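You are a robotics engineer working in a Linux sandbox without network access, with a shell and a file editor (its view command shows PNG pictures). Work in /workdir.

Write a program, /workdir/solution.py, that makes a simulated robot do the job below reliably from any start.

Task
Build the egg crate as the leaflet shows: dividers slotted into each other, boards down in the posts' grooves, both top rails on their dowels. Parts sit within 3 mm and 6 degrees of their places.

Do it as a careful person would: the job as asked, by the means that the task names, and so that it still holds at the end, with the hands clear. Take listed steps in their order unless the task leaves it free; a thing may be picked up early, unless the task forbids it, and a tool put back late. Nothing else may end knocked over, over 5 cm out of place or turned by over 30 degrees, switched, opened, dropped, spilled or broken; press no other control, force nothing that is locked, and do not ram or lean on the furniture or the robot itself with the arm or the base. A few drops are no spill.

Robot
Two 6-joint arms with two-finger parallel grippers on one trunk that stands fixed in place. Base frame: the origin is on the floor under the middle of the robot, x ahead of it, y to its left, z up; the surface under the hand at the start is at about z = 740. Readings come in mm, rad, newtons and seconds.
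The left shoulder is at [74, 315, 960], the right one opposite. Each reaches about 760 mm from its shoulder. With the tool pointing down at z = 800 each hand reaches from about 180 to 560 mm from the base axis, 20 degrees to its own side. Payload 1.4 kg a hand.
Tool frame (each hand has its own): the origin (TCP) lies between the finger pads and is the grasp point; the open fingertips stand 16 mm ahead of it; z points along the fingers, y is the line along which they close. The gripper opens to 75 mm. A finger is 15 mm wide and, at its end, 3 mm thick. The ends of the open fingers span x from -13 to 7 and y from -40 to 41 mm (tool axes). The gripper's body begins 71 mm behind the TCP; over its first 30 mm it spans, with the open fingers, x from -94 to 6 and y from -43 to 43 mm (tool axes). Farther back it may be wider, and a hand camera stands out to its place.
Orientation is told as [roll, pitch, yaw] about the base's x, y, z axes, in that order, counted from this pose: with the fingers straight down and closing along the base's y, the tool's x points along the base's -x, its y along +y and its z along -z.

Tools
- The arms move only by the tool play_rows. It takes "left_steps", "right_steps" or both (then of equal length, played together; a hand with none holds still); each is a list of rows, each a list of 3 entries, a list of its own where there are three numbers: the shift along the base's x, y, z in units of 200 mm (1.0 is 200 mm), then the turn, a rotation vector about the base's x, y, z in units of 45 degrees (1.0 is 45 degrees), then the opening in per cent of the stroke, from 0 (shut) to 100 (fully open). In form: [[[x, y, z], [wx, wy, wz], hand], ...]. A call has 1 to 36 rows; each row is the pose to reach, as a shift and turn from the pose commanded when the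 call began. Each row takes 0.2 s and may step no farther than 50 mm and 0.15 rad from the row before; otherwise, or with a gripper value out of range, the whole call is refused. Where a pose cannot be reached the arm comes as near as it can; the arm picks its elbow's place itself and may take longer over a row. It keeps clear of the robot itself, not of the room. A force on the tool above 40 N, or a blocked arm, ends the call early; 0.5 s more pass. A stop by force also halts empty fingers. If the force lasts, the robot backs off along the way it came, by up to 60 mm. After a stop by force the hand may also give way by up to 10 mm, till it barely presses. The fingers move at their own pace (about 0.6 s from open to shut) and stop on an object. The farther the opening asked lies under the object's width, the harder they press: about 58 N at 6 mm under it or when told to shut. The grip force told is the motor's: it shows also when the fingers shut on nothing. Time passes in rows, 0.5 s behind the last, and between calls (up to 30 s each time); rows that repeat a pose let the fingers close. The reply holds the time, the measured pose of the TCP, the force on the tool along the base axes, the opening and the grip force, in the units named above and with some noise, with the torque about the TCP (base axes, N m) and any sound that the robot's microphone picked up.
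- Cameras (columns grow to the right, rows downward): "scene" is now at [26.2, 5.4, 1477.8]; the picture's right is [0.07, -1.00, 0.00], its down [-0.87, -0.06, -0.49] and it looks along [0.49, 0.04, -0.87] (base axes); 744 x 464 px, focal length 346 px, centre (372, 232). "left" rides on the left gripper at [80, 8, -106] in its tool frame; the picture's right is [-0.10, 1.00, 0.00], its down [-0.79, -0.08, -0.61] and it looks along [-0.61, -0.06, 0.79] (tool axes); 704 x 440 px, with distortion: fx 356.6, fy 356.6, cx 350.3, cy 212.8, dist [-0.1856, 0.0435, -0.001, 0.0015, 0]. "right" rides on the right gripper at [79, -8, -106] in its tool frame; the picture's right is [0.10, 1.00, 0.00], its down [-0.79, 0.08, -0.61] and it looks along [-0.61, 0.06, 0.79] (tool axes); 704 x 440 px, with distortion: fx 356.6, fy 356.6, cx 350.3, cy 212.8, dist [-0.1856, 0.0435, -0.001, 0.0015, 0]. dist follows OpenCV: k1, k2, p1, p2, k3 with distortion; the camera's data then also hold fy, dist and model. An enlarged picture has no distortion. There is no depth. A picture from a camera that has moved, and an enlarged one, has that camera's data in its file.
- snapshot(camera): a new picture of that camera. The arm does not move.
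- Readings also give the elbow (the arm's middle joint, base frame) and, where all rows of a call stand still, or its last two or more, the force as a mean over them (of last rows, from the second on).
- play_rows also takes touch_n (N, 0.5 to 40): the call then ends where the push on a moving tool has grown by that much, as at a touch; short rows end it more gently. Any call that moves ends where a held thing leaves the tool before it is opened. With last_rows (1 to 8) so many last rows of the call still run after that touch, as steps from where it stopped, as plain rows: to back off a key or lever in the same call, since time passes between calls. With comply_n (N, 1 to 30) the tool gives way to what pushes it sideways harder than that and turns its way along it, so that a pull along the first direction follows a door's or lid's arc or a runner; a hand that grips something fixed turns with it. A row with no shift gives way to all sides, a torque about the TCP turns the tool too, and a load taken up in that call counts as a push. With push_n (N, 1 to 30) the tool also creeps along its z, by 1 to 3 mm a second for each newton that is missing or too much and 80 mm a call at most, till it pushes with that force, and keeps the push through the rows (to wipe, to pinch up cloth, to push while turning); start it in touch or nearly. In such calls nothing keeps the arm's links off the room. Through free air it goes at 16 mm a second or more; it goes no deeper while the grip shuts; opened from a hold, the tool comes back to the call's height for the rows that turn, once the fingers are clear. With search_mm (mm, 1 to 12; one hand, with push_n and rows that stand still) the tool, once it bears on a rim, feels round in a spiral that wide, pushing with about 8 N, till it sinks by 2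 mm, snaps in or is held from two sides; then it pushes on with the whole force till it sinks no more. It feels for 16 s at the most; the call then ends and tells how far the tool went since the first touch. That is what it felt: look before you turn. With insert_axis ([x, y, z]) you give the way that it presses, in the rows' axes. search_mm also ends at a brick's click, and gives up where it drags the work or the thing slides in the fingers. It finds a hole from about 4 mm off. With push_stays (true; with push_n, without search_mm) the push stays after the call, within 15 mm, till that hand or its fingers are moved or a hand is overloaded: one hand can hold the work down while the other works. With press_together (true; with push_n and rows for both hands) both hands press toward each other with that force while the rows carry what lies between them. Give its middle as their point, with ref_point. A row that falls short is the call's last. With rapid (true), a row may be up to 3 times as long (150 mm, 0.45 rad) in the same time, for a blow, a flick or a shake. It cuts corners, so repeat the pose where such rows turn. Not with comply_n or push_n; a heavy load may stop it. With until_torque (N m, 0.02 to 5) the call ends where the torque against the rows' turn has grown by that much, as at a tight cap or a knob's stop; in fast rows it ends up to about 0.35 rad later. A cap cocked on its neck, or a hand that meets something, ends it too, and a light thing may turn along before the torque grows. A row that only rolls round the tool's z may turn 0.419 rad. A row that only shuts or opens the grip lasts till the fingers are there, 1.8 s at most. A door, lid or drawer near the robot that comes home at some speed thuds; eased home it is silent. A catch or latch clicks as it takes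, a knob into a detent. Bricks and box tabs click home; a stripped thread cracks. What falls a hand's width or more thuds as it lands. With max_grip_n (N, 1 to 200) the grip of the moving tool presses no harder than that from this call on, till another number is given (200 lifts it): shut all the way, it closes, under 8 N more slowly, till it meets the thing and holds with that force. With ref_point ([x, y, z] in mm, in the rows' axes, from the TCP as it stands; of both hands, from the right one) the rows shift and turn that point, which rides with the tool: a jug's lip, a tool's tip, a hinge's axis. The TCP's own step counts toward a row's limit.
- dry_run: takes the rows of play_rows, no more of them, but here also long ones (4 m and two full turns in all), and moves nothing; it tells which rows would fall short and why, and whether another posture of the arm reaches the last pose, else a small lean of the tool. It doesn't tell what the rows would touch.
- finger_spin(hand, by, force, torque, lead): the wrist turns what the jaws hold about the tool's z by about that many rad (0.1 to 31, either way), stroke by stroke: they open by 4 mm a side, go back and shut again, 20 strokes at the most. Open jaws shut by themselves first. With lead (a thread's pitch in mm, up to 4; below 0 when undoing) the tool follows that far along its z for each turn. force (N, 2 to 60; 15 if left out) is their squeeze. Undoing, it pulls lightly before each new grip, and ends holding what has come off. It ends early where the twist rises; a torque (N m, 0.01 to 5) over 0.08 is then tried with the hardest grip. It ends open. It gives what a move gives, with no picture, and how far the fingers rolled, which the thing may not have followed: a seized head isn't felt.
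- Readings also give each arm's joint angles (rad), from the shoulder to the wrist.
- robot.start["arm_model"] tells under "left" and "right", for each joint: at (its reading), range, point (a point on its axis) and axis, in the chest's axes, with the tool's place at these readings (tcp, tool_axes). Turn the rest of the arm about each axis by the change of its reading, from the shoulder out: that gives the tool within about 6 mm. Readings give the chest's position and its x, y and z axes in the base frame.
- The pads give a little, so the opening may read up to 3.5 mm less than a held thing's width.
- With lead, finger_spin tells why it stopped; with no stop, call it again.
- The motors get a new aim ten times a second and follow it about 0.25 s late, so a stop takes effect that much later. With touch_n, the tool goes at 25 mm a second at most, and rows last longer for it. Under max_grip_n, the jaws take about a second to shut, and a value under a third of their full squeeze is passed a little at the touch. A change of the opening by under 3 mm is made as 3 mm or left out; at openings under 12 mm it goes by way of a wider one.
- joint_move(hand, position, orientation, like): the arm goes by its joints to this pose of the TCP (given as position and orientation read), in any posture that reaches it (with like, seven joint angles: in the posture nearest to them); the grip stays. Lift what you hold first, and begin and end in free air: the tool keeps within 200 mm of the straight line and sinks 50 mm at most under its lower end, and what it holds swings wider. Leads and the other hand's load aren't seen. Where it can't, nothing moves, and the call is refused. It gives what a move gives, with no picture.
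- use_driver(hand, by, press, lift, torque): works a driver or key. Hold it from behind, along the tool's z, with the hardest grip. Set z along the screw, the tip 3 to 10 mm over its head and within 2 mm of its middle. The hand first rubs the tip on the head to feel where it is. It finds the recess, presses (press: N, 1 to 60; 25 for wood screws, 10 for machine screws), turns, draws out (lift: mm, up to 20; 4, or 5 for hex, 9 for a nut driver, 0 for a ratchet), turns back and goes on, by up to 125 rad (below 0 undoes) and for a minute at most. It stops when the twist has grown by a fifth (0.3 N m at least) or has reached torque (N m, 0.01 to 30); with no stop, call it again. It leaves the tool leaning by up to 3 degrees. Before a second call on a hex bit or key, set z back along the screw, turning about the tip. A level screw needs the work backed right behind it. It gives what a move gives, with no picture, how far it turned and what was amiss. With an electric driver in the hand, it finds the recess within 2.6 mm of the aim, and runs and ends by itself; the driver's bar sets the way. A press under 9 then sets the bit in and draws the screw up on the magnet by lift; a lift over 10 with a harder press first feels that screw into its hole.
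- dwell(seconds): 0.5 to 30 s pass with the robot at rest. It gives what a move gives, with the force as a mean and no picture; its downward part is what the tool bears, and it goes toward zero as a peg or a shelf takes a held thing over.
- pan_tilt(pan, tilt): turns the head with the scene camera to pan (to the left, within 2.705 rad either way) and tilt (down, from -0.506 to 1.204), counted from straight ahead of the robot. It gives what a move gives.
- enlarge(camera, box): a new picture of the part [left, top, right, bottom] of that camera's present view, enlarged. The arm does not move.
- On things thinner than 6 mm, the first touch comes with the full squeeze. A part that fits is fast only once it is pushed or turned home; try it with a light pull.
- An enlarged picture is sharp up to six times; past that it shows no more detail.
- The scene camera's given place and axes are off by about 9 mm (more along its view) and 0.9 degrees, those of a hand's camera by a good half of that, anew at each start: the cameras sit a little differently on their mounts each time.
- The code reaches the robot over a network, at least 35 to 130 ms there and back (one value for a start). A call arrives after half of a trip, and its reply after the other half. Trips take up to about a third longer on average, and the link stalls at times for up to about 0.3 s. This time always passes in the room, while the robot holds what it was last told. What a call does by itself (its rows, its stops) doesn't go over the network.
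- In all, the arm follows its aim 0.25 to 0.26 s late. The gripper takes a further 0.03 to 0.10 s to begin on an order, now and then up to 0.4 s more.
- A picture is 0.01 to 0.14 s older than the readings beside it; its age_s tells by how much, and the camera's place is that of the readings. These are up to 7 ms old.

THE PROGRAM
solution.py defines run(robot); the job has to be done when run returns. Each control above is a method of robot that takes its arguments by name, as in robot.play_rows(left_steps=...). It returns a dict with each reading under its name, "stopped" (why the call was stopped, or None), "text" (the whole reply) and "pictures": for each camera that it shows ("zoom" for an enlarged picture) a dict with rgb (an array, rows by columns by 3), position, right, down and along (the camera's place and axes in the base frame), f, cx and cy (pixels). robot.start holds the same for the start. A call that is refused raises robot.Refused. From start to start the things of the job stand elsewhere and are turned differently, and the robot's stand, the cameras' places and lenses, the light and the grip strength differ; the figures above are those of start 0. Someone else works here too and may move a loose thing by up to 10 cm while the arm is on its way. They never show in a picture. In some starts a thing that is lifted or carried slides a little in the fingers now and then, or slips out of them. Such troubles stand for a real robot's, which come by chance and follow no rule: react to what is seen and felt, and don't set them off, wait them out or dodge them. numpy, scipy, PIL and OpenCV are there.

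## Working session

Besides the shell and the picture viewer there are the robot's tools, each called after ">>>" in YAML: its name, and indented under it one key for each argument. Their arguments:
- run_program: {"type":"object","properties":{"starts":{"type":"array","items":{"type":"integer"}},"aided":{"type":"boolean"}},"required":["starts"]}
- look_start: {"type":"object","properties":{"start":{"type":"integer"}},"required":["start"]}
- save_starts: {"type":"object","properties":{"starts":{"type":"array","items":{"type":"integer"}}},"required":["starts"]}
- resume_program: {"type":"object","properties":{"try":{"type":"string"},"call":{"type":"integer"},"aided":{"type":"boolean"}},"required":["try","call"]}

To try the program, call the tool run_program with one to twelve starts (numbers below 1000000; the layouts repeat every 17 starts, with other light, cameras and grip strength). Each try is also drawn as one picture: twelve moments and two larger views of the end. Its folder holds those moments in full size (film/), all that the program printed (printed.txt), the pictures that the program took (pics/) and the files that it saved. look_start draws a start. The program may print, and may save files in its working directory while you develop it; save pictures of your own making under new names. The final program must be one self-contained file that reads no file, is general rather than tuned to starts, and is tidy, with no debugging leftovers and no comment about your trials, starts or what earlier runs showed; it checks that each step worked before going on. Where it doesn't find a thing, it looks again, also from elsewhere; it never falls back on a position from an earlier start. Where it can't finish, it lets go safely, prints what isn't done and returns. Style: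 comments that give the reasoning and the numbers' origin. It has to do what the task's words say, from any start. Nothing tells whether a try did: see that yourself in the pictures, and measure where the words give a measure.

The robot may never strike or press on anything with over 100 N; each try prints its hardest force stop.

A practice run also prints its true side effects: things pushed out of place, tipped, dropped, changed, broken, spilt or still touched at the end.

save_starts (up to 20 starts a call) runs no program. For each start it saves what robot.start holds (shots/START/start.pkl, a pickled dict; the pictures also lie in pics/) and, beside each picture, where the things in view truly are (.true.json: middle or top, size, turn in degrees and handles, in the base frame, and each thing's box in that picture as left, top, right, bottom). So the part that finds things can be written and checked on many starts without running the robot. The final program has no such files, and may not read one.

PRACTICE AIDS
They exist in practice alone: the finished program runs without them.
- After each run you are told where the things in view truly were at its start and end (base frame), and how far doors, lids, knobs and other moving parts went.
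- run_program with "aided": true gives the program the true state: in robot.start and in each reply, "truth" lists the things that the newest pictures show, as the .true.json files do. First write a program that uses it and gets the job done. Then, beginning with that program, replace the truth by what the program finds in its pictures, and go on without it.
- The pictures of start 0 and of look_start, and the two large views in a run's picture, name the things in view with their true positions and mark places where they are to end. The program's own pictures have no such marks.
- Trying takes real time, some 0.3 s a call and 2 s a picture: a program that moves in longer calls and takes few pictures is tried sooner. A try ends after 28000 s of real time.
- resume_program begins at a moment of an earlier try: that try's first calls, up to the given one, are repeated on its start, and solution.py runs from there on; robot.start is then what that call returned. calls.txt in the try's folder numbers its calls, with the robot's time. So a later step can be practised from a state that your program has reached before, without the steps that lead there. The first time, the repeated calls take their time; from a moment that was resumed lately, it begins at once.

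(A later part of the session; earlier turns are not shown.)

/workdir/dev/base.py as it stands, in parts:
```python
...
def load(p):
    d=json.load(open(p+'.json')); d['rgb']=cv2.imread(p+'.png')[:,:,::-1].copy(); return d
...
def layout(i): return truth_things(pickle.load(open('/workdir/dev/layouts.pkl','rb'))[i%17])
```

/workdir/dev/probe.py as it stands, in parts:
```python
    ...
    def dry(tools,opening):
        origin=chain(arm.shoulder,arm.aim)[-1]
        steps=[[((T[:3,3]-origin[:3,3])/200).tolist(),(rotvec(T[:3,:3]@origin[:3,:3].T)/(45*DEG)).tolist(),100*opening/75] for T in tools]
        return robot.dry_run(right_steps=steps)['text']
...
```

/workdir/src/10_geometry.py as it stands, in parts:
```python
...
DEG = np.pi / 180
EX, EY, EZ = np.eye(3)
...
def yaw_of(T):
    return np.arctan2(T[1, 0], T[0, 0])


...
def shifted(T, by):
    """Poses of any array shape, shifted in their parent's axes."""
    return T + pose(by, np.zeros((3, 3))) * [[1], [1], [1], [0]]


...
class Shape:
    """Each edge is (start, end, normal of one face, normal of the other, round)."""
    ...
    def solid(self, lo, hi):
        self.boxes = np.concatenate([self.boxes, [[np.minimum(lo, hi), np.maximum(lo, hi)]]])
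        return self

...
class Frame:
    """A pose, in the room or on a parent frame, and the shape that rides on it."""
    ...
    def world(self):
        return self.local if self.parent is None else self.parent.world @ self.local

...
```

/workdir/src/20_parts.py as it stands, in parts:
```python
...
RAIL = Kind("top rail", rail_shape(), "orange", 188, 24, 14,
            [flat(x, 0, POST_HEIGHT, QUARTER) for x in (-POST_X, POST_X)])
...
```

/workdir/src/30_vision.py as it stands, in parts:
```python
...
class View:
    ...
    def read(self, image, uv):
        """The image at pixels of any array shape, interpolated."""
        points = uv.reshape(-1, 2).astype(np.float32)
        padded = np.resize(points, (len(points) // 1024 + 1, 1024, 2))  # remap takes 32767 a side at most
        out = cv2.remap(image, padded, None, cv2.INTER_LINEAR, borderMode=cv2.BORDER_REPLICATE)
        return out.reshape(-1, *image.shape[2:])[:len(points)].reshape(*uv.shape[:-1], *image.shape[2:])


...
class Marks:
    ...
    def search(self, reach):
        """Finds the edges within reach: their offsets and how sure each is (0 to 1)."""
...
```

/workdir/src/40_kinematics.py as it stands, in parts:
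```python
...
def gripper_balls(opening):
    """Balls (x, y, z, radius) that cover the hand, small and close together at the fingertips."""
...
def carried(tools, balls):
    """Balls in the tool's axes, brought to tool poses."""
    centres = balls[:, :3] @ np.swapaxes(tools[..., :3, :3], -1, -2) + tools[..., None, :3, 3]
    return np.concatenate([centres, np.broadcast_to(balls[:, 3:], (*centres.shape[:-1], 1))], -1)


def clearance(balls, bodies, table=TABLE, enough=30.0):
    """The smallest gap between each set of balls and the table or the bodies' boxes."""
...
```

```bash
cd /workdir && cat src/60_plan.py
```

```text
# ----------------------------------------------------------------------------
# Planning: grasps, the order of the parts, where the work should lie, and the arms' ways
# ----------------------------------------------------------------------------
NEVER = 1000.0  # the cost of what cannot be done
MARGIN = 7.0  # between each open finger and the part
HANDOVER_COST, HANDOVER_WAY = 8.0, 80.0  # as against a poor hold; the straight way in and out of each hand
HAND_TURNS = np.array([rot(EZ * heading * DEG) @ rot(EX * lean * DEG) @ rot(-EY * tilt * DEG) @ DOWN
                       for heading in range(0, 360, 20) for lean in range(-60, 61, 20) for tilt in range(-20, 61, 20)])


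@cache
def grasp_pose(height, depth, heading, tilt):
    """The tool with its lowest corner depth under a height, and the pads' ends about the z axis."""
    back = (TIP - 6) * np.sin(tilt) * np.array([np.cos(heading), np.sin(heading), 0])
    return tool_pose(EZ * (height + TIP * np.cos(tilt) + 7 * abs(np.sin(tilt)) - depth) - back, heading, tilt)


class Grasps:
    """Tool poses in a thing's axes, each with the width gripped, the opening before that, its depth and a cost.

    hold is square to the faces; take may slant off them to reach farther, and the pads then square the thing up."""

    def __init__(self, *columns):
        self.columns = self.hold, self.take, self.width, self.opening, self.depth, self.cost = columns

    def __getitem__(self, which):
        return Grasps(*(column[which] for column in self.columns))

    def square(self):
        return self[np.abs(self.take - self.hold).max((1, 2)) < 1e-6]


def grasps_at(spots, leans=(0,), skews=(0,), tilts=(-15, -8, 0, 8, 15, 22, 29, 35, 40, 45, 50)):
    """A spot is (frame, height, width, depth, cost): the pads close along the frame's y on what stands there."""
    rows = []
    for (frame, height, width, depth, cost), lean, skew in product(spots, leans, skews):
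        # At the height of a thing, a tilted finger is up to 30 mm wide.
        opening = round((width + 30 * abs(np.sin(skew * DEG))) / np.cos(skew * DEG) + 2 * MARGIN)
        rise = abs(np.sin(lean * DEG))
        if skew and opening > STROKE or rise * width > height / 2:
            continue
        # The lean tips the thing over a lower edge, or about a higher point if that would put the pads over 3 mm
        # off their spot. It leaves the low finger no deeper.
        pivot = EZ * max(height - depth / 2 - 3 / max(rise, 1e-3), 0)
        slant = pose(pivot + EZ * rise * opening / 2, rot(EZ * skew * DEG) @ rot(EX * lean * DEG)) @ pose(-pivot)
        for heading, tilt in product((0, np.pi), tilts):
            hold = grasp_pose(height, depth, heading, tilt * DEG)
            rows.append((frame @ hold, frame @ slant @ hold, width, min(opening, STROKE), depth,
                         cost + (tilt / 40) ** 2 + abs(lean) ** 0.5 + abs(skew) / 10))
    return Grasps(*(np.array(column) for column in zip(*rows)))


def part_grasps(kind, offsets, depth, leans=(0,)):
    """Off the middle, the weight turns a part in the pads, and one end of it is less well guided."""
    return grasps_at([(flat(x, 0, 0, axis), kind.size[2], kind.size[1], depth, (x / 50) ** 2)
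                      for x in offsets for axis in ((0, QUARTER) if kind is POST else (0,))], leans)


@cache
def pinches(kind):
    """Every way to get hold of a part, however it lies; those for building are only a few of them."""
    spots = []
    for R in SQUARE_TURNS[SQUARE_TURNS[:, :, 0].sum(1) > 0]:
        length, width, height = np.abs(R.T) @ kind.size
        offsets = np.linspace(-1, 1, 2 * int(length / 50) + 1) * max(length / 2 - 12, 0)
        # On a thin board the fingertips go right down to the table.
        for x, depth in product(offsets if width <= BOARD_HEIGHT else (), (min(height + 0.5, 11), 18)):
            spots.append((kind.middle @ pose(R=R) @ pose((x, 0, -height / 2)), height, width, depth,
                          (x / 60) ** 2 + (18 - depth) / 8))
    return grasps_at(spots, (0, -7, 7, -14, 14), (0, -15, 15, -35, 35), (-45, -30, -15, 0, 15, 30, 45, 55))


# The offsets keep the fingers off the slots and the dividers that cross. The ribs let a board lean by 5 degrees.
GRASPS = {LONG: part_grasps(LONG, (-26, 26), 22),
          CROSS: part_grasps(CROSS, (-7, 0, 7), 18, (0, -3, 3)),
          POST: part_grasps(POST, (0,), 26),
          SIDE: part_grasps(SIDE, (-26, 0, 26), 19),
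          END: part_grasps(END, (-13, 0, 13), 20, (0, -3, 3)),
          RAIL: part_grasps(RAIL, (-55, -28, 0, 28, 55), 10.5, (0, -7, 7, -14, 14)),
          # The floor is dragged by a pair of clips, a stand by an empty pair of ribs.
          FLOOR: grasps_at([(flat(a * CLIP_X, b * CLIP_Y, 0, axis), CLIP_HEIGHT, width, 7.5, cost)
                            for a, b in SIGNS for axis, width, cost in ((0, 14, 0), (QUARTER, 24, 0.5))])}
GRASPS.update({rack: grasps_at([(flat(x, T[1, 3], 0), 22, kind.size[1] + 17.4, 11, (x / 30) ** 2 + abs(T[1, 3]) / 80)
                                for kind, T in rack.stock for x in (-30, 0, 30)]) for rack in RACKS[:2]})
# How far above its place a part first meets what guides it.
ENTRY = {LONG: CLIP_HEIGHT, CROSS: DIVIDER_HEIGHT, POST: TENON, SIDE: POST_HEIGHT + DOWEL, END: POST_HEIGHT + DOWEL,
         RAIL: DOWEL}
# Half the distance between the two points at which a part meets its guides, and what it meets there.
SPAN = {LONG: CLIP_X, CROSS: CLIP_Y, POST: 7, SIDE: SIDE.size[0] / 2, END: END.size[0] / 2, RAIL: POST_Y}
MATES = {LONG: FLOOR, CROSS: LONG, POST: FLOOR, SIDE: POST, END: POST, RAIL: POST}


class Gate:
    """A rim that a part passes at a height over its place; slack is how far off it may be, along and across.

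    With end 1 or -1 only that end passes it, and the part dips by so much towards its end 1.
    The gate goes with the parts that form the rim, by up to follows along and across.
    The part comes down on an arc, and is to be in line when it is late mm past the rim."""

    def __init__(self, kind, height, slack, end=0, dip=0.0, along=0.0, follows=(50, 50), late=0.7):
        self.height, self.slack, self.late, self.follows = height, slack, late, np.array(follows) * (height > 0)
        self.ends = [(end + 1) // 2] if end else [0, 1]
        self.pose = pose((along, 0, height + end * dip), rot(EY * dip / SPAN[kind]))


def gates(kind, low=0, leaning=False):
    """The gates of a kind of part from the top down, the floor's face last. The chamfers take about 1.5 mm."""
    if kind in (SIDE, END):
        # The dowels leave 2 mm at either end, the grooves 0.5 mm without a chamfer that way. So one corner
        # goes in first, well inside its groove, and then lies against its post while the other follows.
        # That one is in by only 3 mm, which the posts' play would undo, so the board is centred before it goes on.
        return [Gate(kind, POST_HEIGHT + DOWEL, (0.8, 1)), Gate(kind, POST_HEIGHT, (0.8, 0.5), 1, 3.25, -2.1),
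                Gate(kind, POST_HEIGHT, (0.8, 0.6), -1, 3.25, 1.6), Gate(kind, POST_HEIGHT - 11, (1, 2), late=3),
                Gate(kind, 0, None)]
    if kind is CROSS:
        # Two dividers meet at their edges, and again where the edges reach the slots' ends. From there on
        # the cross divider, its low end first, draws the long ones into line and sets them upright.
        slots = [Gate(kind, SLOT_END, (0.6, 1), end, 3.75 * low, follows=(50, 1.5)) for end in (low, -low)]
        plumb = Gate(kind, SLOT_END - 7, (0.8, 1), follows=(0, 1.5)) if leaning else slots[1]
        return [Gate(kind, DIVIDER_HEIGHT, (0.9, 0.5)), *slots, plumb, Gate(kind, 0, (1.5, 0.6))]
    if kind is LONG:
        return [Gate(kind, CLIP_HEIGHT, (1.5, 0.5)), Gate(kind, 0, (1, 3))]
    return [Gate(kind, ENTRY[kind], (0.45, 0.45)), Gate(kind, 0, None)]


def turns(kind, right_only=False):
    """The ways round that a part may go into a place, each with a cost.

    A post that the wrist cannot bring round from the block goes in facing another way, and is turned from there."""
    if kind is POST:
        return [(flat(0, 0, 0, i * QUARTER), 9 * (i > 0)) for i in range(1 if right_only else 4)]
    return [(np.eye(4), 0), (flat(0, 0, 0, np.pi), 0)]


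def reach_cost(arm, tools, rise, spare=2 * DEG):
    """Grows as a joint nears its limit, at the tool poses or that much above them, and on the other arm's side.

    It also grows near a pose at which something has gone wrong, so that the next go is a different one."""
    room = np.minimum(*(headroom(arm.true_angles(shifted(tools, EZ * z)) - arm.errors[:6]) for z in (0, rise)))
    # Within 10 degrees of a limit the small moves of fitting may run into it.
    cost = sum(weight * np.maximum(1 - room / (zone * DEG), 0) ** 2 for weight, zone in ((2, 25), (8, 10)))
    cost += np.maximum(-arm.side * tools[..., 1, 3] / 90 - 1, 0) ** 2
    for T in arm.mishaps:
        apart_mm, apart_rad = (tools - T)[..., :2, 3], (tools - T)[..., :3, :3] / np.sqrt(2)
        cost += 3 * np.exp(-((apart_mm / 30) ** 2).sum(-1) - ((apart_rad / (15 * DEG)) ** 2).sum((-1, -2)))
    return np.where(room > spare, cost, NEVER)


def gap_cost(gap):
    return np.where(gap > 2, 3 * np.maximum(1 - gap / 12, 0) ** 2, NEVER)


def hand_gaps(tools, openings, bodies, which=True):
    """The open gripper's clearance from the table and the bodies at each tool pose (at those in which only)."""
    gaps = np.full(len(tools), 30.0)
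    for opening in np.unique(openings):
        some = (openings == opening) & which
        if some.any():
            gaps[some] = clearance(carried(tools[some], gripper_balls(opening)), bodies, table=TABLE - 2)
    return gaps


def apart(balls, others):
    """The smallest gap between two sets of balls."""
    return (cdist(balls[:, :3], others[:, :3]) - balls[:, 3:] - others[:, 3]).min()


def oddness(kind, hold):
    """How unlike the grasps for building a hold is; 8 mm or 12 degrees from the nearest one count as 1."""
    D = inv(hold) @ GRASPS[kind].hold
    turn = np.linalg.norm(rotvec(D[:, :3, :3]), axis=1)
    return ((np.linalg.norm(D[:, :3, 3], axis=1) / 8) ** 2 + (turn / (12 * DEG)) ** 2).min()


def slide_path(start, goal, timing=1.0):
    """Poses from start to goal on the table; the turn comes early for a timing under 1 and late for one over it."""
    turn = wrap(yaw_of(goal) - yaw_of(start))
    return np.array([flat(*(start[:3, 3] + s * (goal - start)[:3, 3]), yaw_of(start) + turn * s ** timing)
                     for s in np.linspace(0, 1, 13)])


def footprint(thing, family):
    """The outlines of a thing and of all that rides on it, in its own axes."""
    return np.vstack([carried(inv(thing.world) @ part.world, outline_balls(part, 20)) for part in family])


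class Move:
    """Which arm takes which part, by which grasp, and where to."""

    def __init__(self, arm, part, grasp, place=None):
        self.arm, self.part, self.grasp, self.place = arm, part, grasp, place


def cheapest_of(options):
    """Of (cost, anything) the one with the lowest cost; None in place of what cannot be done."""
    return min([(NEVER, None), *options], key=lambda option: option[0])


class Planner(Bench):
    def loose(self, kind):
        return [t for t in self.things if t.kind is kind and t.place is None]

    def vacant(self, kind):
        taken = [t.place[:3, 3] for t in self.things if t.kind is kind and t.place is not None]
        return [place for place in kind.places if not any(np.allclose(place[:3, 3], p) for p in taken)]

    def free_arms(self):
        return [arm for arm in self.arms if arm.held is None]

    def tied(self):
        """Until a cross divider ties them, the long ones tip over in their clips at a breath, by 12 degrees."""
        return len(self.vacant(CROSS)) < len(CROSS.places)

    def buried(self, part):
        """Whether parts of a later step are in, which may rest on this one."""
        return any(t.place is not None and LEAFLET.index(t.kind) > LEAFLET.index(part.kind) for t in self.things)

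    def passages(self, kind):
        """All poses over its place that a part may have to take, that in the place last."""
        lows = (1, -1) if kind is CROSS and not self.tied() else (0,)
        return np.array([gate.pose for low in lows for gate in gates(kind, low)])[:, None]

    def entered(self, part):
        """The vacant place between whose guides a part stands, if any."""
        for place, (turn, _) in product(self.vacant(part.kind), turns(part.kind, True)):
            off = twist_between(self.floor.world @ place @ turn, part.world)
            if (np.abs(off) < spread((8, 6, ENTRY[part.kind] - 2), 15)).all():
                return place @ turn
        return None

    # -- parts
    def next_move(self, parts):
        """The first move of the cheapest order for these parts of one kind; None if none of them is in reach."""
        kind = parts[0].kind
        grasps, places = GRASPS[kind], self.vacant(kind)
        ghosts = [Frame(place, kind.shape, self.floor) for place in places]
        others = self.obstacles(*parts)

        def costs(tools, rise, own, peers):
            """By arm and grasp for the reach and the room at the last tools; by peer, should it stand there."""
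            reach = np.array([reach_cost(arm, tools, rise).max(0) for arm in self.arms])
            gaps = [hand_gaps(tools[-1], grasps.opening, bodies, reach.min(0) < NEVER)
                    for bodies in [others] + [[peer] * (peer is not own) for peer in peers]]
            return reach + gap_cost(gaps[0]), gap_cost(np.array(gaps[1:]))

        way = self.passages(kind)
        picks = [costs(part.world @ grasps.take[None], 20, part, parts) for part in parts]
        puts = [[costs(ghost.world @ turn @ way @ grasps.hold, 8, ghost, ghosts) for turn, _ in turns(kind)]
                for ghost in ghosts]

        @cache
        def cheapest(waiting, empty):
            options = [(NEVER * len(empty), None)]
            filled = [j for j in range(len(places)) if j not in empty]
            # The middle cross divider goes first: it ties the long ones together with the least leverage.
            for j, i in product(empty[:1] if kind is CROSS else empty, waiting):
                pick = grasps.cost + picks[i][0] + picks[i][1][list(waiting)].max(0)
                rest = cheapest(tuple(k for k in waiting if k != i), tuple(k for k in empty if k != j))[0]
                for (turn, extra), (put, blocked) in zip(turns(kind), puts[j]):
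                    total = extra + pick + put + blocked[filled].max(0, initial=0)
                    a, g = np.unravel_index(total.argmin(), total.shape)
                    if total[a, g] < NEVER:
                        options.append((total[a, g] + rest, Move(self.arms[a], parts[i], grasps[g], places[j] @ turn)))
            return min(options, key=lambda option: option[0])

        return cheapest(tuple(range(len(parts))), tuple(range(len(places))))[1]

    def deliveries(self, arm, part, grasps, lenient=False):
        """The places that come next for a part, and by place and grasp the cost of putting it there."""
< truncated lines 270-299 >
...            found.append((cost[g], Move(arm, part, grasps[g])))
                if len(found) > 10 * count:
                    break
            options += sorted(found, key=lambda option: option[0])[:count]
        return options

    def fetch(self, part):
        """A move for a part that no grasp for building reaches: some pinch, to be followed by a handover if need be."""
        options = []
        for cost, move in self.pickings(part):
            direct = self.deliveries(move.arm, part, move.grasp[None])[1].min() + oddness(part.kind, move.grasp.hold)
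            options.append((cost + min(direct, self.handover(move.arm, part, move.grasp)[0]), move))
        return cheapest_of(options)[1]

    def handover(self, giver, part, grasp):
        """(cost, move) for the other hand to take over a part in the air; the move's place is in the room."""
        taker, grasps, options = giver.partner, GRASPS[part.kind].square(), []
        hold, opening = grasp.hold, grasp.opening
        backs = np.array([pose(-EZ * back) for back in (0, 30, HANDOVER_WAY)])
        mine = np.vstack(carried(hold @ backs, gripper_balls(opening)))
        gaps = np.array([apart(mine, np.vstack(carried(T @ backs, gripper_balls(o))))
                         for T, o in zip(grasps.hold, grasps.opening)])
        # Each hand may be 5 mm off in a posture that no picture has shown yet.
        worth = grasps.cost + gap_cost((gaps - 8) / 2) + self.deliveries(taker, part, grasps)[1].min(0)
        grasps, worth = grasps[worth < NEVER], worth[worth < NEVER]

        def strain(arm, tools):
            return sum(reach_cost(arm, tools @ back, 0) for back in backs[::2]) + 6 * (1 + tools[..., 2, 2]) ** 2

        poses = np.array([pose((x, y, 925), R) for x in (330, 400, 470) for y in (-70, 0, 70)
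                          for R in HAND_TURNS @ hold[:3, :3].T]) @ inv(part.kind.middle)
        # Should the part fall, it had better not be near the table's edge.
        own = strain(giver, poses @ hold) + 5 * np.maximum(1 - on_grid(self.open_table, poses[:, :3, 3]) / 100, 0)
        poses, own = poses[own < NEVER], own[own < NEVER]
        total = own[:, None] + worth + strain(taker, poses[:, None] @ grasps.hold)
        for k, g in zip(*np.unravel_index(np.argsort(total, axis=None)[:150:3], total.shape)):
            hands, limbs = zip(*[(carried(T, gripper_balls(o)), arm_balls(arm.links(arm.solve(T)))) for arm, T, o in (
                (giver, poses[k] @ hold, opening), (taker, poses[k] @ grasps.hold[g], grasps.opening[g]))])
            everything = np.vstack([*hands, carried(poses[k], outline_balls(part))])
            gap = min(clearance(everything, self.obstacles(part), enough=50),
                      apart(limbs[0], np.vstack([hands[1], limbs[1]])), apart(limbs[1], hands[0]))
            cost = HANDOVER_COST + total[k, g] + gap_cost((gap - 20) / 2)
            options.append((cost, Move(taker, part, grasps[g], poses[k])))
        return cheapest_of(options)

    def build_cost(self, floors):
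        """What the rest of the job would cost in reach with the floor at each of these poses."""
        # The fingers need about 38 mm between the crate and the trunk.
        nearest = carried(floors, outline_balls(self.floor, 1e3))[..., 0].min(1)
        total, level = gap_cost(nearest - corners(self.trunk)[:, 0].max() - 38), pose(EZ * FLOOR_TOP)
        built = [Frame(level, FLOOR.shape)]
        for kind in LEAFLET:
            grasps, parts, places = GRASPS[kind].square(), self.loose(kind), self.vacant(kind)
            # A place that neither arm reaches is bad enough to rule a pose out if there is any other.
            table = np.full((len(parts), len(places), len(floors)), NEVER / 10)
            for arm in self.arms:
                picks = np.reshape([reach_cost(arm, t.world @ grasps.hold, 20) for t in parts], (-1, len(grasps.hold)))
                # A part that is out of reach will be brought nearer on its side, or handed over from the other.
                for pick, part in zip(picks, parts):
                    if pick.min() >= NEVER and part.world[1, 3] * arm.side > 0:
                        pick[:] = 0
                picks = np.minimum(picks, 3 * HANDOVER_COST)
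                for (j, place), (turn, extra) in product(enumerate(places), turns(kind)):
                    tools = place @ turn @ grasps.hold
                    cost = extra + grasps.cost + gap_cost(hand_gaps(level @ tools, grasps.opening, built))
                    some = np.flatnonzero(cost < NEVER)
                    put = cost[some] + reach_cost(arm, floors[:, None] @ tools[some], ENTRY[kind] + 10)
                    table[:, j] = np.minimum(table[:, j], (picks[:, None, some] + put).min(2, initial=NEVER))
            total = total + np.min([sum((table[i, j] for j, i in enumerate(order)), np.zeros(len(floors)))
                                    for order in permutations(range(len(parts)), len(places))], 0)
            built += [Frame(level @ place, kind.shape) for place in kind.places]
        return total

    # -- sliding the floor or a stand
    def fixed_round(self, thing):
        """All but the parts that lie on the table, which can be lifted out of the way."""
        return [t for t in self.strangers(thing) if t.parent is not None or t.kind not in LEAFLET]

    def room_for(self, thing, poses):
        """The gap that a thing at each pose leaves to the table's edge and to all that is fixed."""
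        balls = carried(poses, footprint(thing, self.family(thing)))
        base = balls[:, balls[0, :, 2] < TABLE + 2, :3]
        return np.minimum(clearance(balls, self.fixed_round(thing), table=0, enough=50),
                          on_grid(self.open_table, base).min(1) + 5)

    def handle(self, thing, path):
        """The arm and the grasp that can follow the longest start of a path, and how many poses that is."""
        grasps, options = GRASPS[thing.kind], []
        tools = path[:, None] @ grasps.hold
        riders = [t for t in self.family(thing) if t is not thing]
        own = grasps.cost + gap_cost(hand_gaps(tools[0], grasps.opening, riders))
        around = self.fixed_round(thing) + [self.trunk, self.wall]
        for arm in self.free_arms():
            cost = np.maximum.accumulate(reach_cost(arm, tools, 12) + own)
            for k in range(0, len(path), 2):
                cost[k:] += gap_cost(hand_gaps(tools[k], grasps.opening, around, cost[k] < NEVER) - 5) / 3
            count = (cost < NEVER / 3).sum(0)
            best = (cost[count - 1, np.arange(len(count))] - 1.5 * count + NEVER * (count == 0)).argmin()
            options.append((count[best], -cost[count[best] - 1, best], arm, best))
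        count, _, arm, grasp = max(options, key=lambda option: option[:2])
        return arm, grasps[grasp], count

    def best_slide(self, thing, goals, worth):
        """The free path, if any, to the goal that is best by worth(goals), by its room and by the way's length."""
        start = thing.world
        goals = np.concatenate([[start], goals])
        room = self.room_for(thing, goals)
        least = min(12, room[0] - 3)
        goals, room = goals[room > least], room[room > least]
        way = (np.linalg.norm((goals - start)[:, :2, 3], axis=1) / 150
               + np.abs(wrap(np.arctan2(goals[:, 1, 0], goals[:, 0, 0]) - yaw_of(start))) / (60 * DEG))
        cost = worth(goals) + 3 * np.maximum(1 - room / 45, 0) ** 2 + way + 2 * (way > 1e-6)
        for k in np.argsort(cost)[:300]:
            if cost[k] >= NEVER:
                break
            if k == 0:
                return goals[:1]
            for timing in (1, 2.5, 0.4):
                path = slide_path(start, goals[k], timing)
                if self.room_for(thing, path).min() > least and self.handle(thing, path)[2] > 4:
                    return path
        return None

    def floor_slide(self):
        """Both arms have to reach all round the crate, which they do only between them and near the robot."""
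        yaw = yaw_of(self.floor.world)
        goals = np.array([flat(x, y, FLOOR_TOP, yaw + wrap(a * DEG - yaw, np.pi)) for x in range(300, 521, 20)
                          for y in range(-80, 141, 20) for a in range(-105, 16, 15)])
        return self.best_slide(self.floor, goals, self.build_cost)

    def stand_slide(self, stand):
        grasps = [(inv(stand.world) @ t.world @ GRASPS[t.kind].hold, GRASPS[t.kind].cost)
                  for t in self.family(stand) if t is not stand]
        arm = self.left if stand.world[1, 3] > 0 else self.right
        goals = np.array([shifted(stand.world @ flat(0, 0, 0, a * DEG), (x, y, 0)) for x in range(-200, 1, 20)
                          for y in range(-120, 121, 20) for a in (-30, -15, 0, 15, 30)])
        return self.best_slide(stand, goals, lambda poses: sum(
            (reach_cost(arm, poses[:, None] @ tools, 30) + 4 * cost).min(1) for tools, cost in grasps))

    def in_the_way(self, thing, path):
        swept = carried(path, footprint(thing, self.family(thing)))
        return [t for t in self.strangers(thing) if t.parent is None and t.kind in LEAFLET
                and clearance(swept, [t], table=0).min() < 18]

    def lay_aside(self, part, pickings, swept=()):
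        """Of (cost, move) the best one, with a place on the table that is clear of the swept frames."""
        around = self.obstacles(part)
        spots = np.array([flat(x, y, TABLE, a * DEG) for x in range(200, 541, 20) for y in range(-600, 601, 30)
                          for a in range(0, 360, 15)]) @ part.lying()
        balls = carried(spots, outline_balls(part, 30))
        edge = on_grid(self.open_table, balls[..., :3]).min(1)
        spots, balls, edge = spots[edge > 20], balls[edge > 20], edge[edge > 20]
        room = clearance(balls, around + list(swept), table=0, enough=70)
        # Out to the side it is in no one's way later; under the trunk it could not be lifted again.
        worth = 3 * (1 - room / 70) ** 2 + 3 * (1 - np.minimum(edge / 90, 1)) - np.abs(spots[:, 1, 3]) / 500
        worth += np.linalg.norm((spots - part.world)[:, :2, 3], axis=1) / 400
        worth += 20 * (room < 25) + NEVER * ((room < 8) | (balls[..., 0].min(1) < corners(self.trunk)[:, 0].max() + 25))
        options = []
        for cost, move in pickings:
            tools = spots @ move.grasp.hold
            total = cost + worth + reach_cost(move.arm, tools, 40)
            for k in np.argsort(total)[:60:4]:
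                gap = clearance(carried(tools[k], gripper_balls(move.grasp.opening)), around, table=0)
                options.append((total[k] + gap_cost(gap - 8), Move(move.arm, part, move.grasp, spots[k])))
        cost, move = cheapest_of(options)
        if cost > NEVER / 2:
            raise Halt(f"there is no room to lay the {part.name} aside")
        return move

    # -- the arms' ways
    def body_balls(self, arm, q):
        frames = arm.links(q)
        hand = [gripper_balls(round(arm.width))]
        if arm.held:
            hand.append(carried(arm.held.local, outline_balls(arm.held)))
        return np.concatenate([carried(frames[6], np.vstack(hand)), arm_balls(frames)], -2)

    def gaps(self, arm, path):
        """The clearance of an arm, with what it holds, from everything else at each set of joint angles."""
        balls = self.body_balls(arm, path)
        other = self.body_balls(arm.partner, arm.partner.q)
        return np.minimum(clearance(balls, self.obstacles(arm.hand)), [apart(b, other) for b in balls])

    def ladder(self, arm, q, level):
        """The lack of room, and the joint angles, on the way up to a level; under the trunk it first steps out."""
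        T, options = arm.links(q)[-1], []
        for out in (0, 30):
            rungs = np.vstack([q] + [drawn_in(arm.solve(shifted(T, (out, 0, z))))
                                     for z in np.arange(level - T[2, 3], 5, -20)[::-1]])
            gaps = self.gaps(arm, rungs)
            options.append((3 * (min(gaps[0], 8) - 2 - gaps.min()), rungs))
            if options[0][0] <= 0 or T[0, 3] > 280:
                break
        return min(options, key=lambda option: option[0])

    def route(self, arm, goal):
        """The lack of room, and three legs of joint angles: up, over everything as low as will do, and down."""
        options = []
        # A part that has fallen may stick up anywhere.
        for level in range(940 if self.missing else 780, 1061, 20):
            lacks, (up, down) = zip(*(self.ladder(arm, q, level) for q in (arm.q, goal)))
            over = np.linspace(up[-1], down[-1], int(np.abs(down[-1] - up[-1]).max() / (3 * DEG)) + 3)
            options.append((max(25 - self.gaps(arm, over).min(), *lacks), [up[1:], over[1:], down[::-1][1:]]))
            if options[-1][0] <= 0:
                break
        short, legs = min(options, key=lambda option: option[0])
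        return short, [leg for leg in legs if len(leg)]

    def best_view(self, arm, tools, liking):
        """(cost, joint angles) for the best of these tool poses to take a picture from."""
        q = arm.solve(tools)
        gaps = clearance(self.body_balls(arm, q), self.obstacles(arm.hand))
        cost = reach_cost(arm, tools, 0) + gap_cost(gaps - 15) - liking
        return cost.min(), q[cost.argmin()]

    def lookout(self, arm):
        """Joint angles at which the idle hand's camera sees the crate from the side, out of the other's way.

        The fingers leave only the top of its picture clear, which looks nearly along the tool."""
        azimuths, distances = np.array(list(product((90, 100, 110, 120), (290, 330)))).T
        tools = [tool_pose(apply(flat(*self.floor.world[:3, 3], away), (distance, 0, 250)), away + np.pi, 46 * DEG)
                 for away, distance in zip(arm.side * azimuths * DEG, distances)]
        return self.best_view(arm, np.array(tools), azimuths / 100 + distances / 200)[1]

    def overlook(self, part, seen_from):
        """(cost, joint angles, arm) for a picture of a part, from another side than the pictures so far.

        Seen edge-on, a board could be anywhere in its plane, so a view of its face is better."""
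        spot, face = (part.world @ part.kind.middle)[:3, 3], part.world[:3, part.kind.size.argmin()]
        # The clear part of the picture lies a little towards the tool's -x.
        tools = np.array([tool_pose(spot, heading * DEG, tilt * DEG) @ pose((60, 0, -190 / np.cos(tilt * DEG)))
                          for heading in range(0, 360, 30) for tilt in (0, 15, 30, 45)])
        along = unit(spot - (tools @ self.left.camera.local)[:, :3, 3])
        novelty = np.minimum(cdist(along, unit(spot - np.array(seen_from))).min(1), 0.7)
        liking = 4 * (novelty + np.minimum(np.abs(along @ face), 0.5) - tools[:, 2, 2] - 1)
        return min(((*self.best_view(arm, tools, liking), arm) for arm in self.free_arms()), key=lambda view: view[0])
```

```bash
cd /workdir && cat dev/t33.py; cat src/45_arm.py
```

```text
exec(open('/workdir/dev/t17.py').read().split("if __name__")[0])
KN={k.name:k for k in LEAFLET+RACKS+[FLOOR]}
def state(run,n):
    d=pickle.load(open('/workdir/runs/%s/loc%03d.pkl'%(run.replace('/','_start'),n),'rb'))
    b=bench(int(run.split('/')[1])%17); b.things=[Thing(KN[a],T) for a,T in d['things']]; b.floor=b.things[0]; b.open_table=d['open']
    for t in b.things:
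        if t.kind in LEAFLET:
            for r in b.things:
                if r.kind in RACKS and any(k is t.kind and np.linalg.norm((r.world@L-t.world)[:3,3])<8 for k,L in r.kind.stock): t.attach(r)
            if t.parent is None: b.seat(t)
    p=Thing(KN[d['kind']],d['T']); p.fallen=True; b.missing.append(p); b.adopt(p); return b,p
def tell(b,p):
    m=b.next_move([p]); s='next' if m else 'fetch'; m=m or b.fetch(p)
    if m is None: return 'NONE'
    g=m.grasp; D=inv(g.hold)@g.take
    return '%s %s cost %.1f w%d d%d slant %s shift %s z %s at %s'%(s,m.arm.name,g.cost,g.width,g.depth,(rotvec(D[:3,:3])/DEG).round(),D[:3,3].round(),(p.world@g.take)[:3,2].round(1),g.take[:3,3].round())
if __name__=='__main__':
  for a in sys.argv[1:]:
    if ':' in a: run,n=a.split(':'); b,p=state(run,int(n))
    else:
        b=bench(15); p=min(b.loose(RAIL),key=lambda t:t.world[0,3]); p.local=shifted(p.local,EX*(float(a)-p.local[0,3]))
    print(a,p.name,[float(round(c,1)) for c,m in b.pickings(p)][::3],tell(b,p),flush=True)
# ----------------------------------------------------------------------------
# Driving a soft arm with friction, whose readings are off by degrees
# ----------------------------------------------------------------------------
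ROW = 0.2
# Measured on the arms: how far a joint trails its command in steady motion; the shortest pulse that
# moves it at all, forth and back, with what each N m of load adds to that; the share of the rest
# of a pulse that it then follows, and how much that scatters.
TRAIL = np.array([0.42, 1.5, 0.9, 1.35, 1.15, 0.7]) * DEG
BREAKAWAY = np.array([[0.7, 0.28, 0.85, 1.34, 1.26, 0.91], [0.7, 0.1, 1.4, 1.46, 1.26, 0.91]]) * DEG
LOAD_FRICTION, LOAD_HELP = np.array([[0, 0.19, 0, 0.14, 0, 0], [0, 0.05, 0, 0.22, 0, 0]]) * DEG
FOLLOWS = np.array([0.85, 1.0, 0.77, 0.78, 0.74, 0.73])
SCATTER = np.array([0.07, 0.11, 0.16, 0.16, 0.13, 0.1]) * DEG
STIFFNESS = np.array([80, 80, 80, 10, 10, 10]) * 1000.0  # N mm per rad, from the give under known loads
PLAY = np.array([0.05, 0, 0, 0, 0.035, 0.05]) * DEG  # gravity takes up the play of the three pitch joints
# The readings' errors are estimated from pictures as the work goes on: joint offsets, sag per N m,
# the place of the shoulder and that of the fingers on the flange. This is their covariance at first.
FIRST_DOUBT = np.diag(np.r_[np.full(6, 1.8 * DEG), np.array([0.01, 0.1, 0.15, 0.4, 0.3, 0.3]) * DEG,
                            spread((12, 12, 7), 0.5), spread(2, 0.6)] ** 2)
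SUBSETS = (np.arange(1, 64)[:, None] >> np.arange(6)) & 1 > 0


class Halt(Exception):
    """Something that the step in hand cannot go on from."""


def gravity_torques(frames):
    """The weight's torque on each joint in N m, with rough masses: it only scales the fitted sag."""
    at = [T[..., :3, 3] for T in frames]
    hand = at[6] - 40 * frames[6][..., :3, 0] - 85 * frames[6][..., :3, 2]
    loads = [(1, (at[1] + at[2]) / 2, 0.0137), (2, (at[2] + at[3]) / 2, 0.0098), (3, (at[3] + at[4]) / 2, 0.0044),
             (4, at[4], 0.0039), (5, hand, 0.0069)]
    return np.stack([sum((np.cross(c - at[j], -EZ * weight) * frames[j][..., :3, AXES[j]]).sum(-1)
                         for link, c, weight in loads if link >= j) for j in range(6)], -1)


class Arm:
    def __init__(self, robot, name):
        self.robot, self.name = robot, name
        self.side = 1 if name == "left" else -1
        x, y, _ = robot.start["arm_model"][name]["point"][0]
        self.shoulder = pose((x, y, round(robot.start["chest position"][2])))
        self.errors = np.zeros(24)
        self.errors[9] = 0.4 * DEG
        self.doubt = FIRST_DOUBT.copy()
        self.stickiness = np.zeros((2, 6))  # what this arm needs beyond BREAKAWAY
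        self.hand, self.held, self.grip = Frame(np.eye(4)), None, 100.0
        self.q = self.aim = self.partner = None
        self.slack, self.mishaps = np.zeros(6), []
        self.read(robot.start)
        self.aim, self.in_step = self.q, False
        given = inv(chain(self.shoulder, self.q)[-1]) @ given_pose(robot.start["pictures"][name])
        self.camera = Frame(given, parent=self.hand)

    # -- where the hand truly is
    def bias(self, q, errors):
        return errors[:6] + errors[6:12] * gravity_torques(chain(self.shoulder, q)) + self.slack

    def links(self, q, errors=None):
        """The true poses of the links and the tool at the readings q."""
        errors = self.errors if errors is None else errors
        frames = chain(nudge(self.shoulder, errors[12:18]), q + self.bias(q, errors))
        return frames[:6] + [nudge(frames[6], errors[18:])]

    def true_angles(self, tools):
        return joints_for(nudge(self.shoulder, self.errors[12:18]), tools @ inv(nudge(np.eye(4), self.errors[18:])))

    def solve(self, tools):
        """The readings at which the tool truly has these poses."""
        q = self.true_angles(tools)
        return q - self.bias(q - self.errors[:6], self.errors)

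    def error_slopes(self):
        here = self.links(self.q)[-1]
        return np.array([twist_between(here, self.links(self.q, self.errors + 1e-4 * e)[-1])
                         for e in np.eye(24)]).T * 1e4

    def hand_doubt(self):
        H = self.error_slopes()
        return H @ self.doubt @ H.T

    def learn(self, covariance):
        """Takes over the hand's pose as fitted to pictures, and its covariance (a Kalman step)."""
        H = self.error_slopes()
        prior = H @ self.doubt @ H.T
        gain = self.doubt @ H.T @ np.linalg.inv(prior)
        keep = np.eye(24) - gain @ H
        self.doubt = keep @ self.doubt @ keep.T + gain @ covariance @ gain.T
        for _ in range(2):
            self.errors = self.errors + gain @ twist_between(self.links(self.q)[-1], self.hand.local)
        self.hand.local = self.links(self.q)[-1]

    def read(self, reply):
        R = Rotation.from_euler("xyz", reply[self.name + "_orientation"]).as_matrix() @ DOWN
        before, self.q = self.q, joints_for(self.shoulder, pose(reply[self.name + "_position"], R))
        self.width = reply[self.name + "_gripper_width"]
        if before is not None:
            moved = self.q - before
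            self.slack = np.clip(self.slack - moved, -PLAY, PLAY)
            # What the model leaves out, about 0.1 degrees a joint, changes as the arm moves; the play at once.
            self.doubt[:6, :6] += np.diag((0.1 * DEG) ** 2 * min(1, 0.001 + np.abs(moved).max() / 0.2)
                                          + (0.03 * DEG) ** 2 * (np.abs(moved) > 0.1 * DEG))
        self.hand.local = self.links(self.q)[-1]

    def has_lost(self):
        """The thinnest part reads 3 mm between the pads."""
        return self.held is not None and self.width < 1.2

    # -- commands
    def play(self, aims, **options):
        """Commands one row for each set of joint angles. Tells whether all rows ran."""
        limit = np.array([47, 0.14]) * (3 if options.get("rapid") else 1)  # a little under what a row may step
        rows = []
        for aim in np.clip(aims, LOW - [0, 0, 6 * DEG, 0, 0, 0], HIGH):
            last = rows[-1] if rows else self.aim
            for parts in range(1, 100):
                between = np.linspace(last, aim, parts + 1)
                tools = chain(self.shoulder, between)[-1]
                steps = np.array([twist_between(A, B) for A, B in zip(tools, tools[1:])])
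                if (np.linalg.norm(steps.reshape(-1, 2, 3), axis=2) < limit).all():
                    break
            rows += list(between[1:])
        for i in range(0, len(rows), 36):
            origin, *tools = chain(self.shoulder, np.array([self.aim] + rows[i:i + 36]))[-1]
            steps = [[((T[:3, 3] - origin[:3, 3]) / 200).tolist(),
                      (rotvec(T[:3, :3] @ origin[:3, :3].T) / (45 * DEG)).tolist(), self.grip] for T in tools]
            reply = self.robot.play_rows(**{self.name + "_steps": steps}, **options)
            self.read(reply)
            self.partner.read(reply)
            self.aim = rows[i:i + 36][-1]
            self.in_step &= "out of reach" not in reply["text"]
            stopped = reply["stopped"] or ("it would meet the robot" if "robot's body" in reply["text"] else "")
            if stopped:
                print(f"The {self.name} arm stopped: {stopped}")
                # A stop sets the commands of both arms to where they are.
                for arm in (self, self.partner):
                    arm.aim, arm.in_step = arm.q, False
            if "left the tool" in stopped or self.has_lost() or self.partner.has_lost():
                raise Halt("a part has slipped out of the fingers")
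            if stopped:
                return False
        return True

    def synchronise(self):
        """Rows count from the commanded pose, which no reading tells; a joint move sets it anew."""
        T = chain(self.shoulder, self.q)[-1]
        try:
            reply = self.robot.joint_move(hand=self.name, position=T[:3, 3].tolist(),
                                          orientation=Rotation.from_matrix(T[:3, :3] @ DOWN).as_euler("xyz").tolist())
        except self.robot.Refused:
            return
        self.aim, self.in_step = self.q, True
        self.read(reply)

    def open_to(self, opening):
        self.grip = float(np.clip(100 * opening / STROKE, 0, 100))
        return self.play([self.q] * 3)

    def follow(self, path, speed=200.0, push=np.zeros(6)):
        """Runs through joint angles at about speed mm/s, each command ahead by what friction holds back."""
        path = np.vstack([self.q, path])
        tools = chain(self.shoulder, path)[-1]
        legs = np.maximum(np.linalg.norm(np.diff(tools[:, :3, 3], axis=0), axis=1),
                          np.abs(np.diff(path, axis=0)).max(1) * 330)
        way = np.r_[0, np.cumsum(legs + 1e-6)]
        count = int(way[-1] / (speed * ROW)) + 3
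        pace = np.minimum(np.minimum(np.arange(count), np.arange(count)[::-1]) + 0.7, 2.5)
        marks = np.r_[0, np.cumsum(pace)] / pace.sum() * way[-1]
        q = np.stack([np.interp(marks, way, joint) for joint in path.T], 1)
        # A joint that has next to no way to go is better left sticking.
        left = np.array([q[min(i + 3, count)] - q[max(i - 3, 0)] for i in range(1, count + 1)])
        lead = TRAIL * np.sign(np.diff(q, axis=0)) * (np.abs(left) > 0.15 * DEG)
        return self.play(np.vstack([q[1:] + lead, q[-1] + lead[-1], q[-1]]) + push)

    def line(self, start, goal, count=8):
        """Joint angles along the straight way between two true tool poses."""
        turn = rotvec(goal[:3, :3] @ start[:3, :3].T)
        return self.solve(np.array([pose(start[:3, 3] + s * (goal[:3, 3] - start[:3, 3]), rot(s * turn) @ start[:3, :3])
                                    for s in np.arange(1, count + 1) / count]))

    def glide(self, goal, speed=60.0, **options):
        return self.follow(self.line(self.hand.world, goal), speed, **options)

    def pressing(self, force, point):
        """The lead of the joints' commands that makes a point of the hand exert a force."""
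        return force @ point_slopes(self.links(self.q), point)[0] / STIFFNESS

    def pulse(self, change):
        """Moves joints by little: a short command past their friction, then back to where they should be."""
        way = (change < 0).astype(int), np.arange(6)
        load = gravity_torques(chain(self.shoulder, self.q))
        loaded = LOAD_FRICTION * np.abs(load) - LOAD_HELP * load * np.sign(change)
        size = (BREAKAWAY + self.stickiness)[way] + loaded + np.abs(change) / FOLLOWS
        before = self.q
        done = self.play([before + np.sign(change) * size] * 2 + [before + change], rapid=True)
        short = (np.abs(change) - (self.q - before) * np.sign(change)) * (change != 0)
        stuck = (change != 0) & (np.abs(self.q - before) < 0.08 * DEG)
        self.stickiness[way] += np.clip(0.35 * short / FOLLOWS, -0.2 * DEG, 0.2 * DEG) + 0.05 * DEG * stuck
        self.stickiness = np.clip(self.stickiness, -0.6 * DEG, 0.8 * DEG)
        return done

    def settle(self, goal, measure, pulses=12):
        """Pulses the tool towards goal till measure @ (its twist from there) is within 1 in every row."""
        caution, last, best = 1.0, np.inf, np.inf
        for attempt in range(pulses + 1):
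            miss = measure @ twist_between(goal, self.hand.world)
            worst = np.abs(miss).max()
            best = min(best, worst)
            # A miss that has grown and stays is a sign of contact, which more pulses only make worse.
            if worst < 1 or attempt == pulses or min(worst, last) > best + 3 and attempt:
                return worst
            caution, last = caution * 0.4 if 0.8 < worst / last < 1.25 else 1.0, worst
            frames = self.links(self.q)
            axes = np.array([T[:3, axis] for T, axis in zip(frames, AXES)]).T
            slopes = measure @ np.vstack([goal[:3, :3].T @ point_slopes(frames, frames[6][:3, 3])[0],
                                          goal[:3, :3].T @ axes])
            # Every joint that moves adds its own scatter, so as few are moved as will do, more if it stalls.
            options = []
            for used in SUBSETS:
                A = slopes[:, used]
                reach = (A * A).sum(0)
                change = np.zeros(6)
                change[used] = -np.linalg.solve(A.T @ A + np.diag(0.04 * reach + 1.0), A.T @ miss)
                scatter = (reach * (SCATTER[used] ** 2 + (0.2 * change[used]) ** 2)).sum()
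                options.append((((miss + slopes @ change) ** 2).sum() + caution * scatter, change))
            if not self.pulse(min(options, key=lambda option: option[0])[1]):
                return np.inf
```

```bash
cd /workdir && sed -n 266,302p src/60_plan.py && cat > dev/t43.py <<'EOF'
import sys,pickle,re
exec(open('/workdir/dev/base.py').read())
out=pickle.load(open('runs/032_start100/dry.pkl','rb'))
trunk=Frame(np.eye(4), Shape().solid((-300, -520, 800), (167, 520, 865)))
for y,h,lean,tilt,z,tools,t in out:
    if h==-90 or (y==-60 and h==90) or z==830: continue
    m=re.search(r'\(row (\d+).*short by ([\d.]+)',t)
    if not m: continue
    r,s=int(m[1]),float(m[2])
    T=shifted(tools[r-1],EX*s)
    print(y,h,lean,tilt,z,'short',s,'limit x',T[0,3],'c',clearance(carried(T,gripper_balls(38)),[trunk],table=0,enough=60).round(1))
for p in layout(15):
    if p.kind is RAIL: print(p.world[:3,3],yaw_of(p.world)/DEG)
EOF
export OMP_NUM_THREADS=1; python3 dev/t43.py; python3 dev/t33.py 201 196 191 186
```

```text
        return cheapest(tuple(range(len(parts))), tuple(range(len(places))))[1]

    def deliveries(self, arm, part, grasps, lenient=False):
        """The places that come next for a part, and by place and grasp the cost of putting it there."""
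        kind = part.kind
        way, places, costs = self.passages(kind), [], []
        for place, (turn, extra) in product(self.vacant(kind)[:1 if kind is CROSS else None], turns(kind)):
            places.append(place @ turn)
            tools = self.floor.world @ place @ turn @ way @ grasps.hold
            cost = extra + reach_cost(arm, tools, 8, (1 if lenient else 3) * DEG).max(0)
            gaps = hand_gaps(tools[-1], grasps.opening, self.obstacles(part), cost < NEVER)
            costs.append(cost + gap_cost(gaps + 4 * lenient))
        return places, np.array(costs)

    def pickings(self, part, count=6):
        """The cheapest few pinches of each free arm for a part as it lies, as (cost, move)."""
        grasps, around, options = pinches(part.kind), self.obstacles(part), []
        tools = part.world @ grasps.take
        # The hand comes from above, and the pads can turn only what lies free under it.
        grasps, tools = grasps[tools[:, 2, 2] < -0.45], tools[tools[:, 2, 2] < -0.45]
        for arm in self.free_arms():
            cost = grasps.cost + reach_cost(arm, tools, 20) + 3 * (1 + tools[:, 2, 2])
            found = []
            for some in np.array_split(np.argsort(cost)[:(cost < NEVER).sum()], 20):
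                # The fingertips may touch what the part lies on.
                gaps = hand_gaps(tools[some] @ pose(-EZ * 4), grasps.opening[some], around)
                for g, gap in zip(some[gaps > 2], gaps[gaps > 2]):
                    held = tools[g] @ inv(grasps.hold[g])
                    rising = carried(np.array([shifted(held, EZ * z) for z in (6, 40, 80)]), outline_balls(part))
                    # A fallen part and the hand may each be some millimetres off, and a neighbour topples easily.
                    astray = np.array([shifted(tools[g] @ pose(-EZ * 4), 5 * way) for way in (EX, EY, -EX, -EY)])
                    cost[g] += gap_cost(gap) + 6 * (clearance(rising, around, table=0).min() < 0)
                    cost[g] += 12 * (hand_gaps(astray, grasps.opening[[g] * 4], around).min() < -0.5)
                    found.append((cost[g], Move(arm, part, grasps[g])))
                if len(found) > 10 * count:
                    break
            options += sorted(found, key=lambda option: option[0])[:count]
-326 90 0 0 757 short 7.0 limit x 228.0 c 15.0
-326 90 0 0 790 short 6.0 limit x 227.0 c 14.2
-326 90 0 22 757 short 7.0 limit x 228.0 c 15.0
-326 90 0 22 790 short 6.0 limit x 227.0 c 14.0
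-326 90 0 -15 757 short 7.0 limit x 228.0 c 15.0
-326 90 0 -15 790 short 6.0 limit x 227.0 c 14.0
-326 90 14 0 757 short 7.0 limit x 212.0 c 18.6
-326 90 14 0 790 short 7.0 limit x 212.0 c 18.6
-326 90 14 22 757 short 4.0 limit x 213.0 c 18.0
-326 90 14 22 790 short 4.0 limit x 213.0 c 18.0
-326 90 14 -15 757 short 5.0 limit x 218.0 c 19.0
-326 90 14 -15 790 short 5.0 limit x 218.0 c 19.0
-326 90 25 0 757 short 3.0 limit x 200.0 c 16.9
-326 90 25 0 790 short 6.0 limit x 207.0 c 18.2
-326 90 25 22 757 short 4.0 limit x 201.0 c 15.8
-326 90 25 22 790 short 6.0 limit x 207.0 c 17.7
-326 90 25 -15 757 short 4.0 limit x 209.0 c 19.3
-326 90 25 -15 790 short 4.0 limit x 209.0 c 19.3
-60 0 0 22 757 short 4.0 limit x 305.0 c -4.8
-60 0 0 22 790 short 4.0 limit x 293.0 c -16.8
-60 45 0 0 757 short 3.0 limit x 212.0 c -18.0
-60 45 0 0 790 short 4.0 limit x 213.0 c 12.1
-60 45 0 22 757 short 6.0 limit x 263.0 c -11.4
-60 45 0 22 790 short 5.0 limit x 254.0 c -20.4
-60 45 0 -15 757 short 5.0 limit x 202.0 c 0.2
-60 45 0 -15 790 short 5.0 limit x 202.0 c 11.4
[ 201. -326.  740.] 88.0
[ 312. -320.  740.] 90.0
201 top rail [11.9, 13.2, 5.0, 5.2] next right cost 4.0 w24 d10 slant [13. -0. -5.] shift [-1.  5. -4.] z [-0.2 -0.4 -0.9] at [ 4. -5. 25.]
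196 top rail [11.9, 13.5, 5.1, 5.5] next right cost 4.0 w24 d10 slant [13. -0. -5.] shift [-1.  5. -4.] z [-0.2 -0.4 -0.9] at [ 4. -5. 25.]
191 top rail [12.3, 24.8, 6.6, 8.0] next right cost 4.2 w24 d10 slant [14. -0. -4.] shift [-1.  5. -4.] z [-0.2 -0.3 -0.9] at [31. -5. 25.]
186 top rail [20.2, 38.7, 15.9, 16.8] fetch right cost 7.5 w24 d11 slant [-25.   0.  25.] shift [ 1. -4.  1.] z [-0.4 -0.6 -0.7] at [88. -4. 19.]
```

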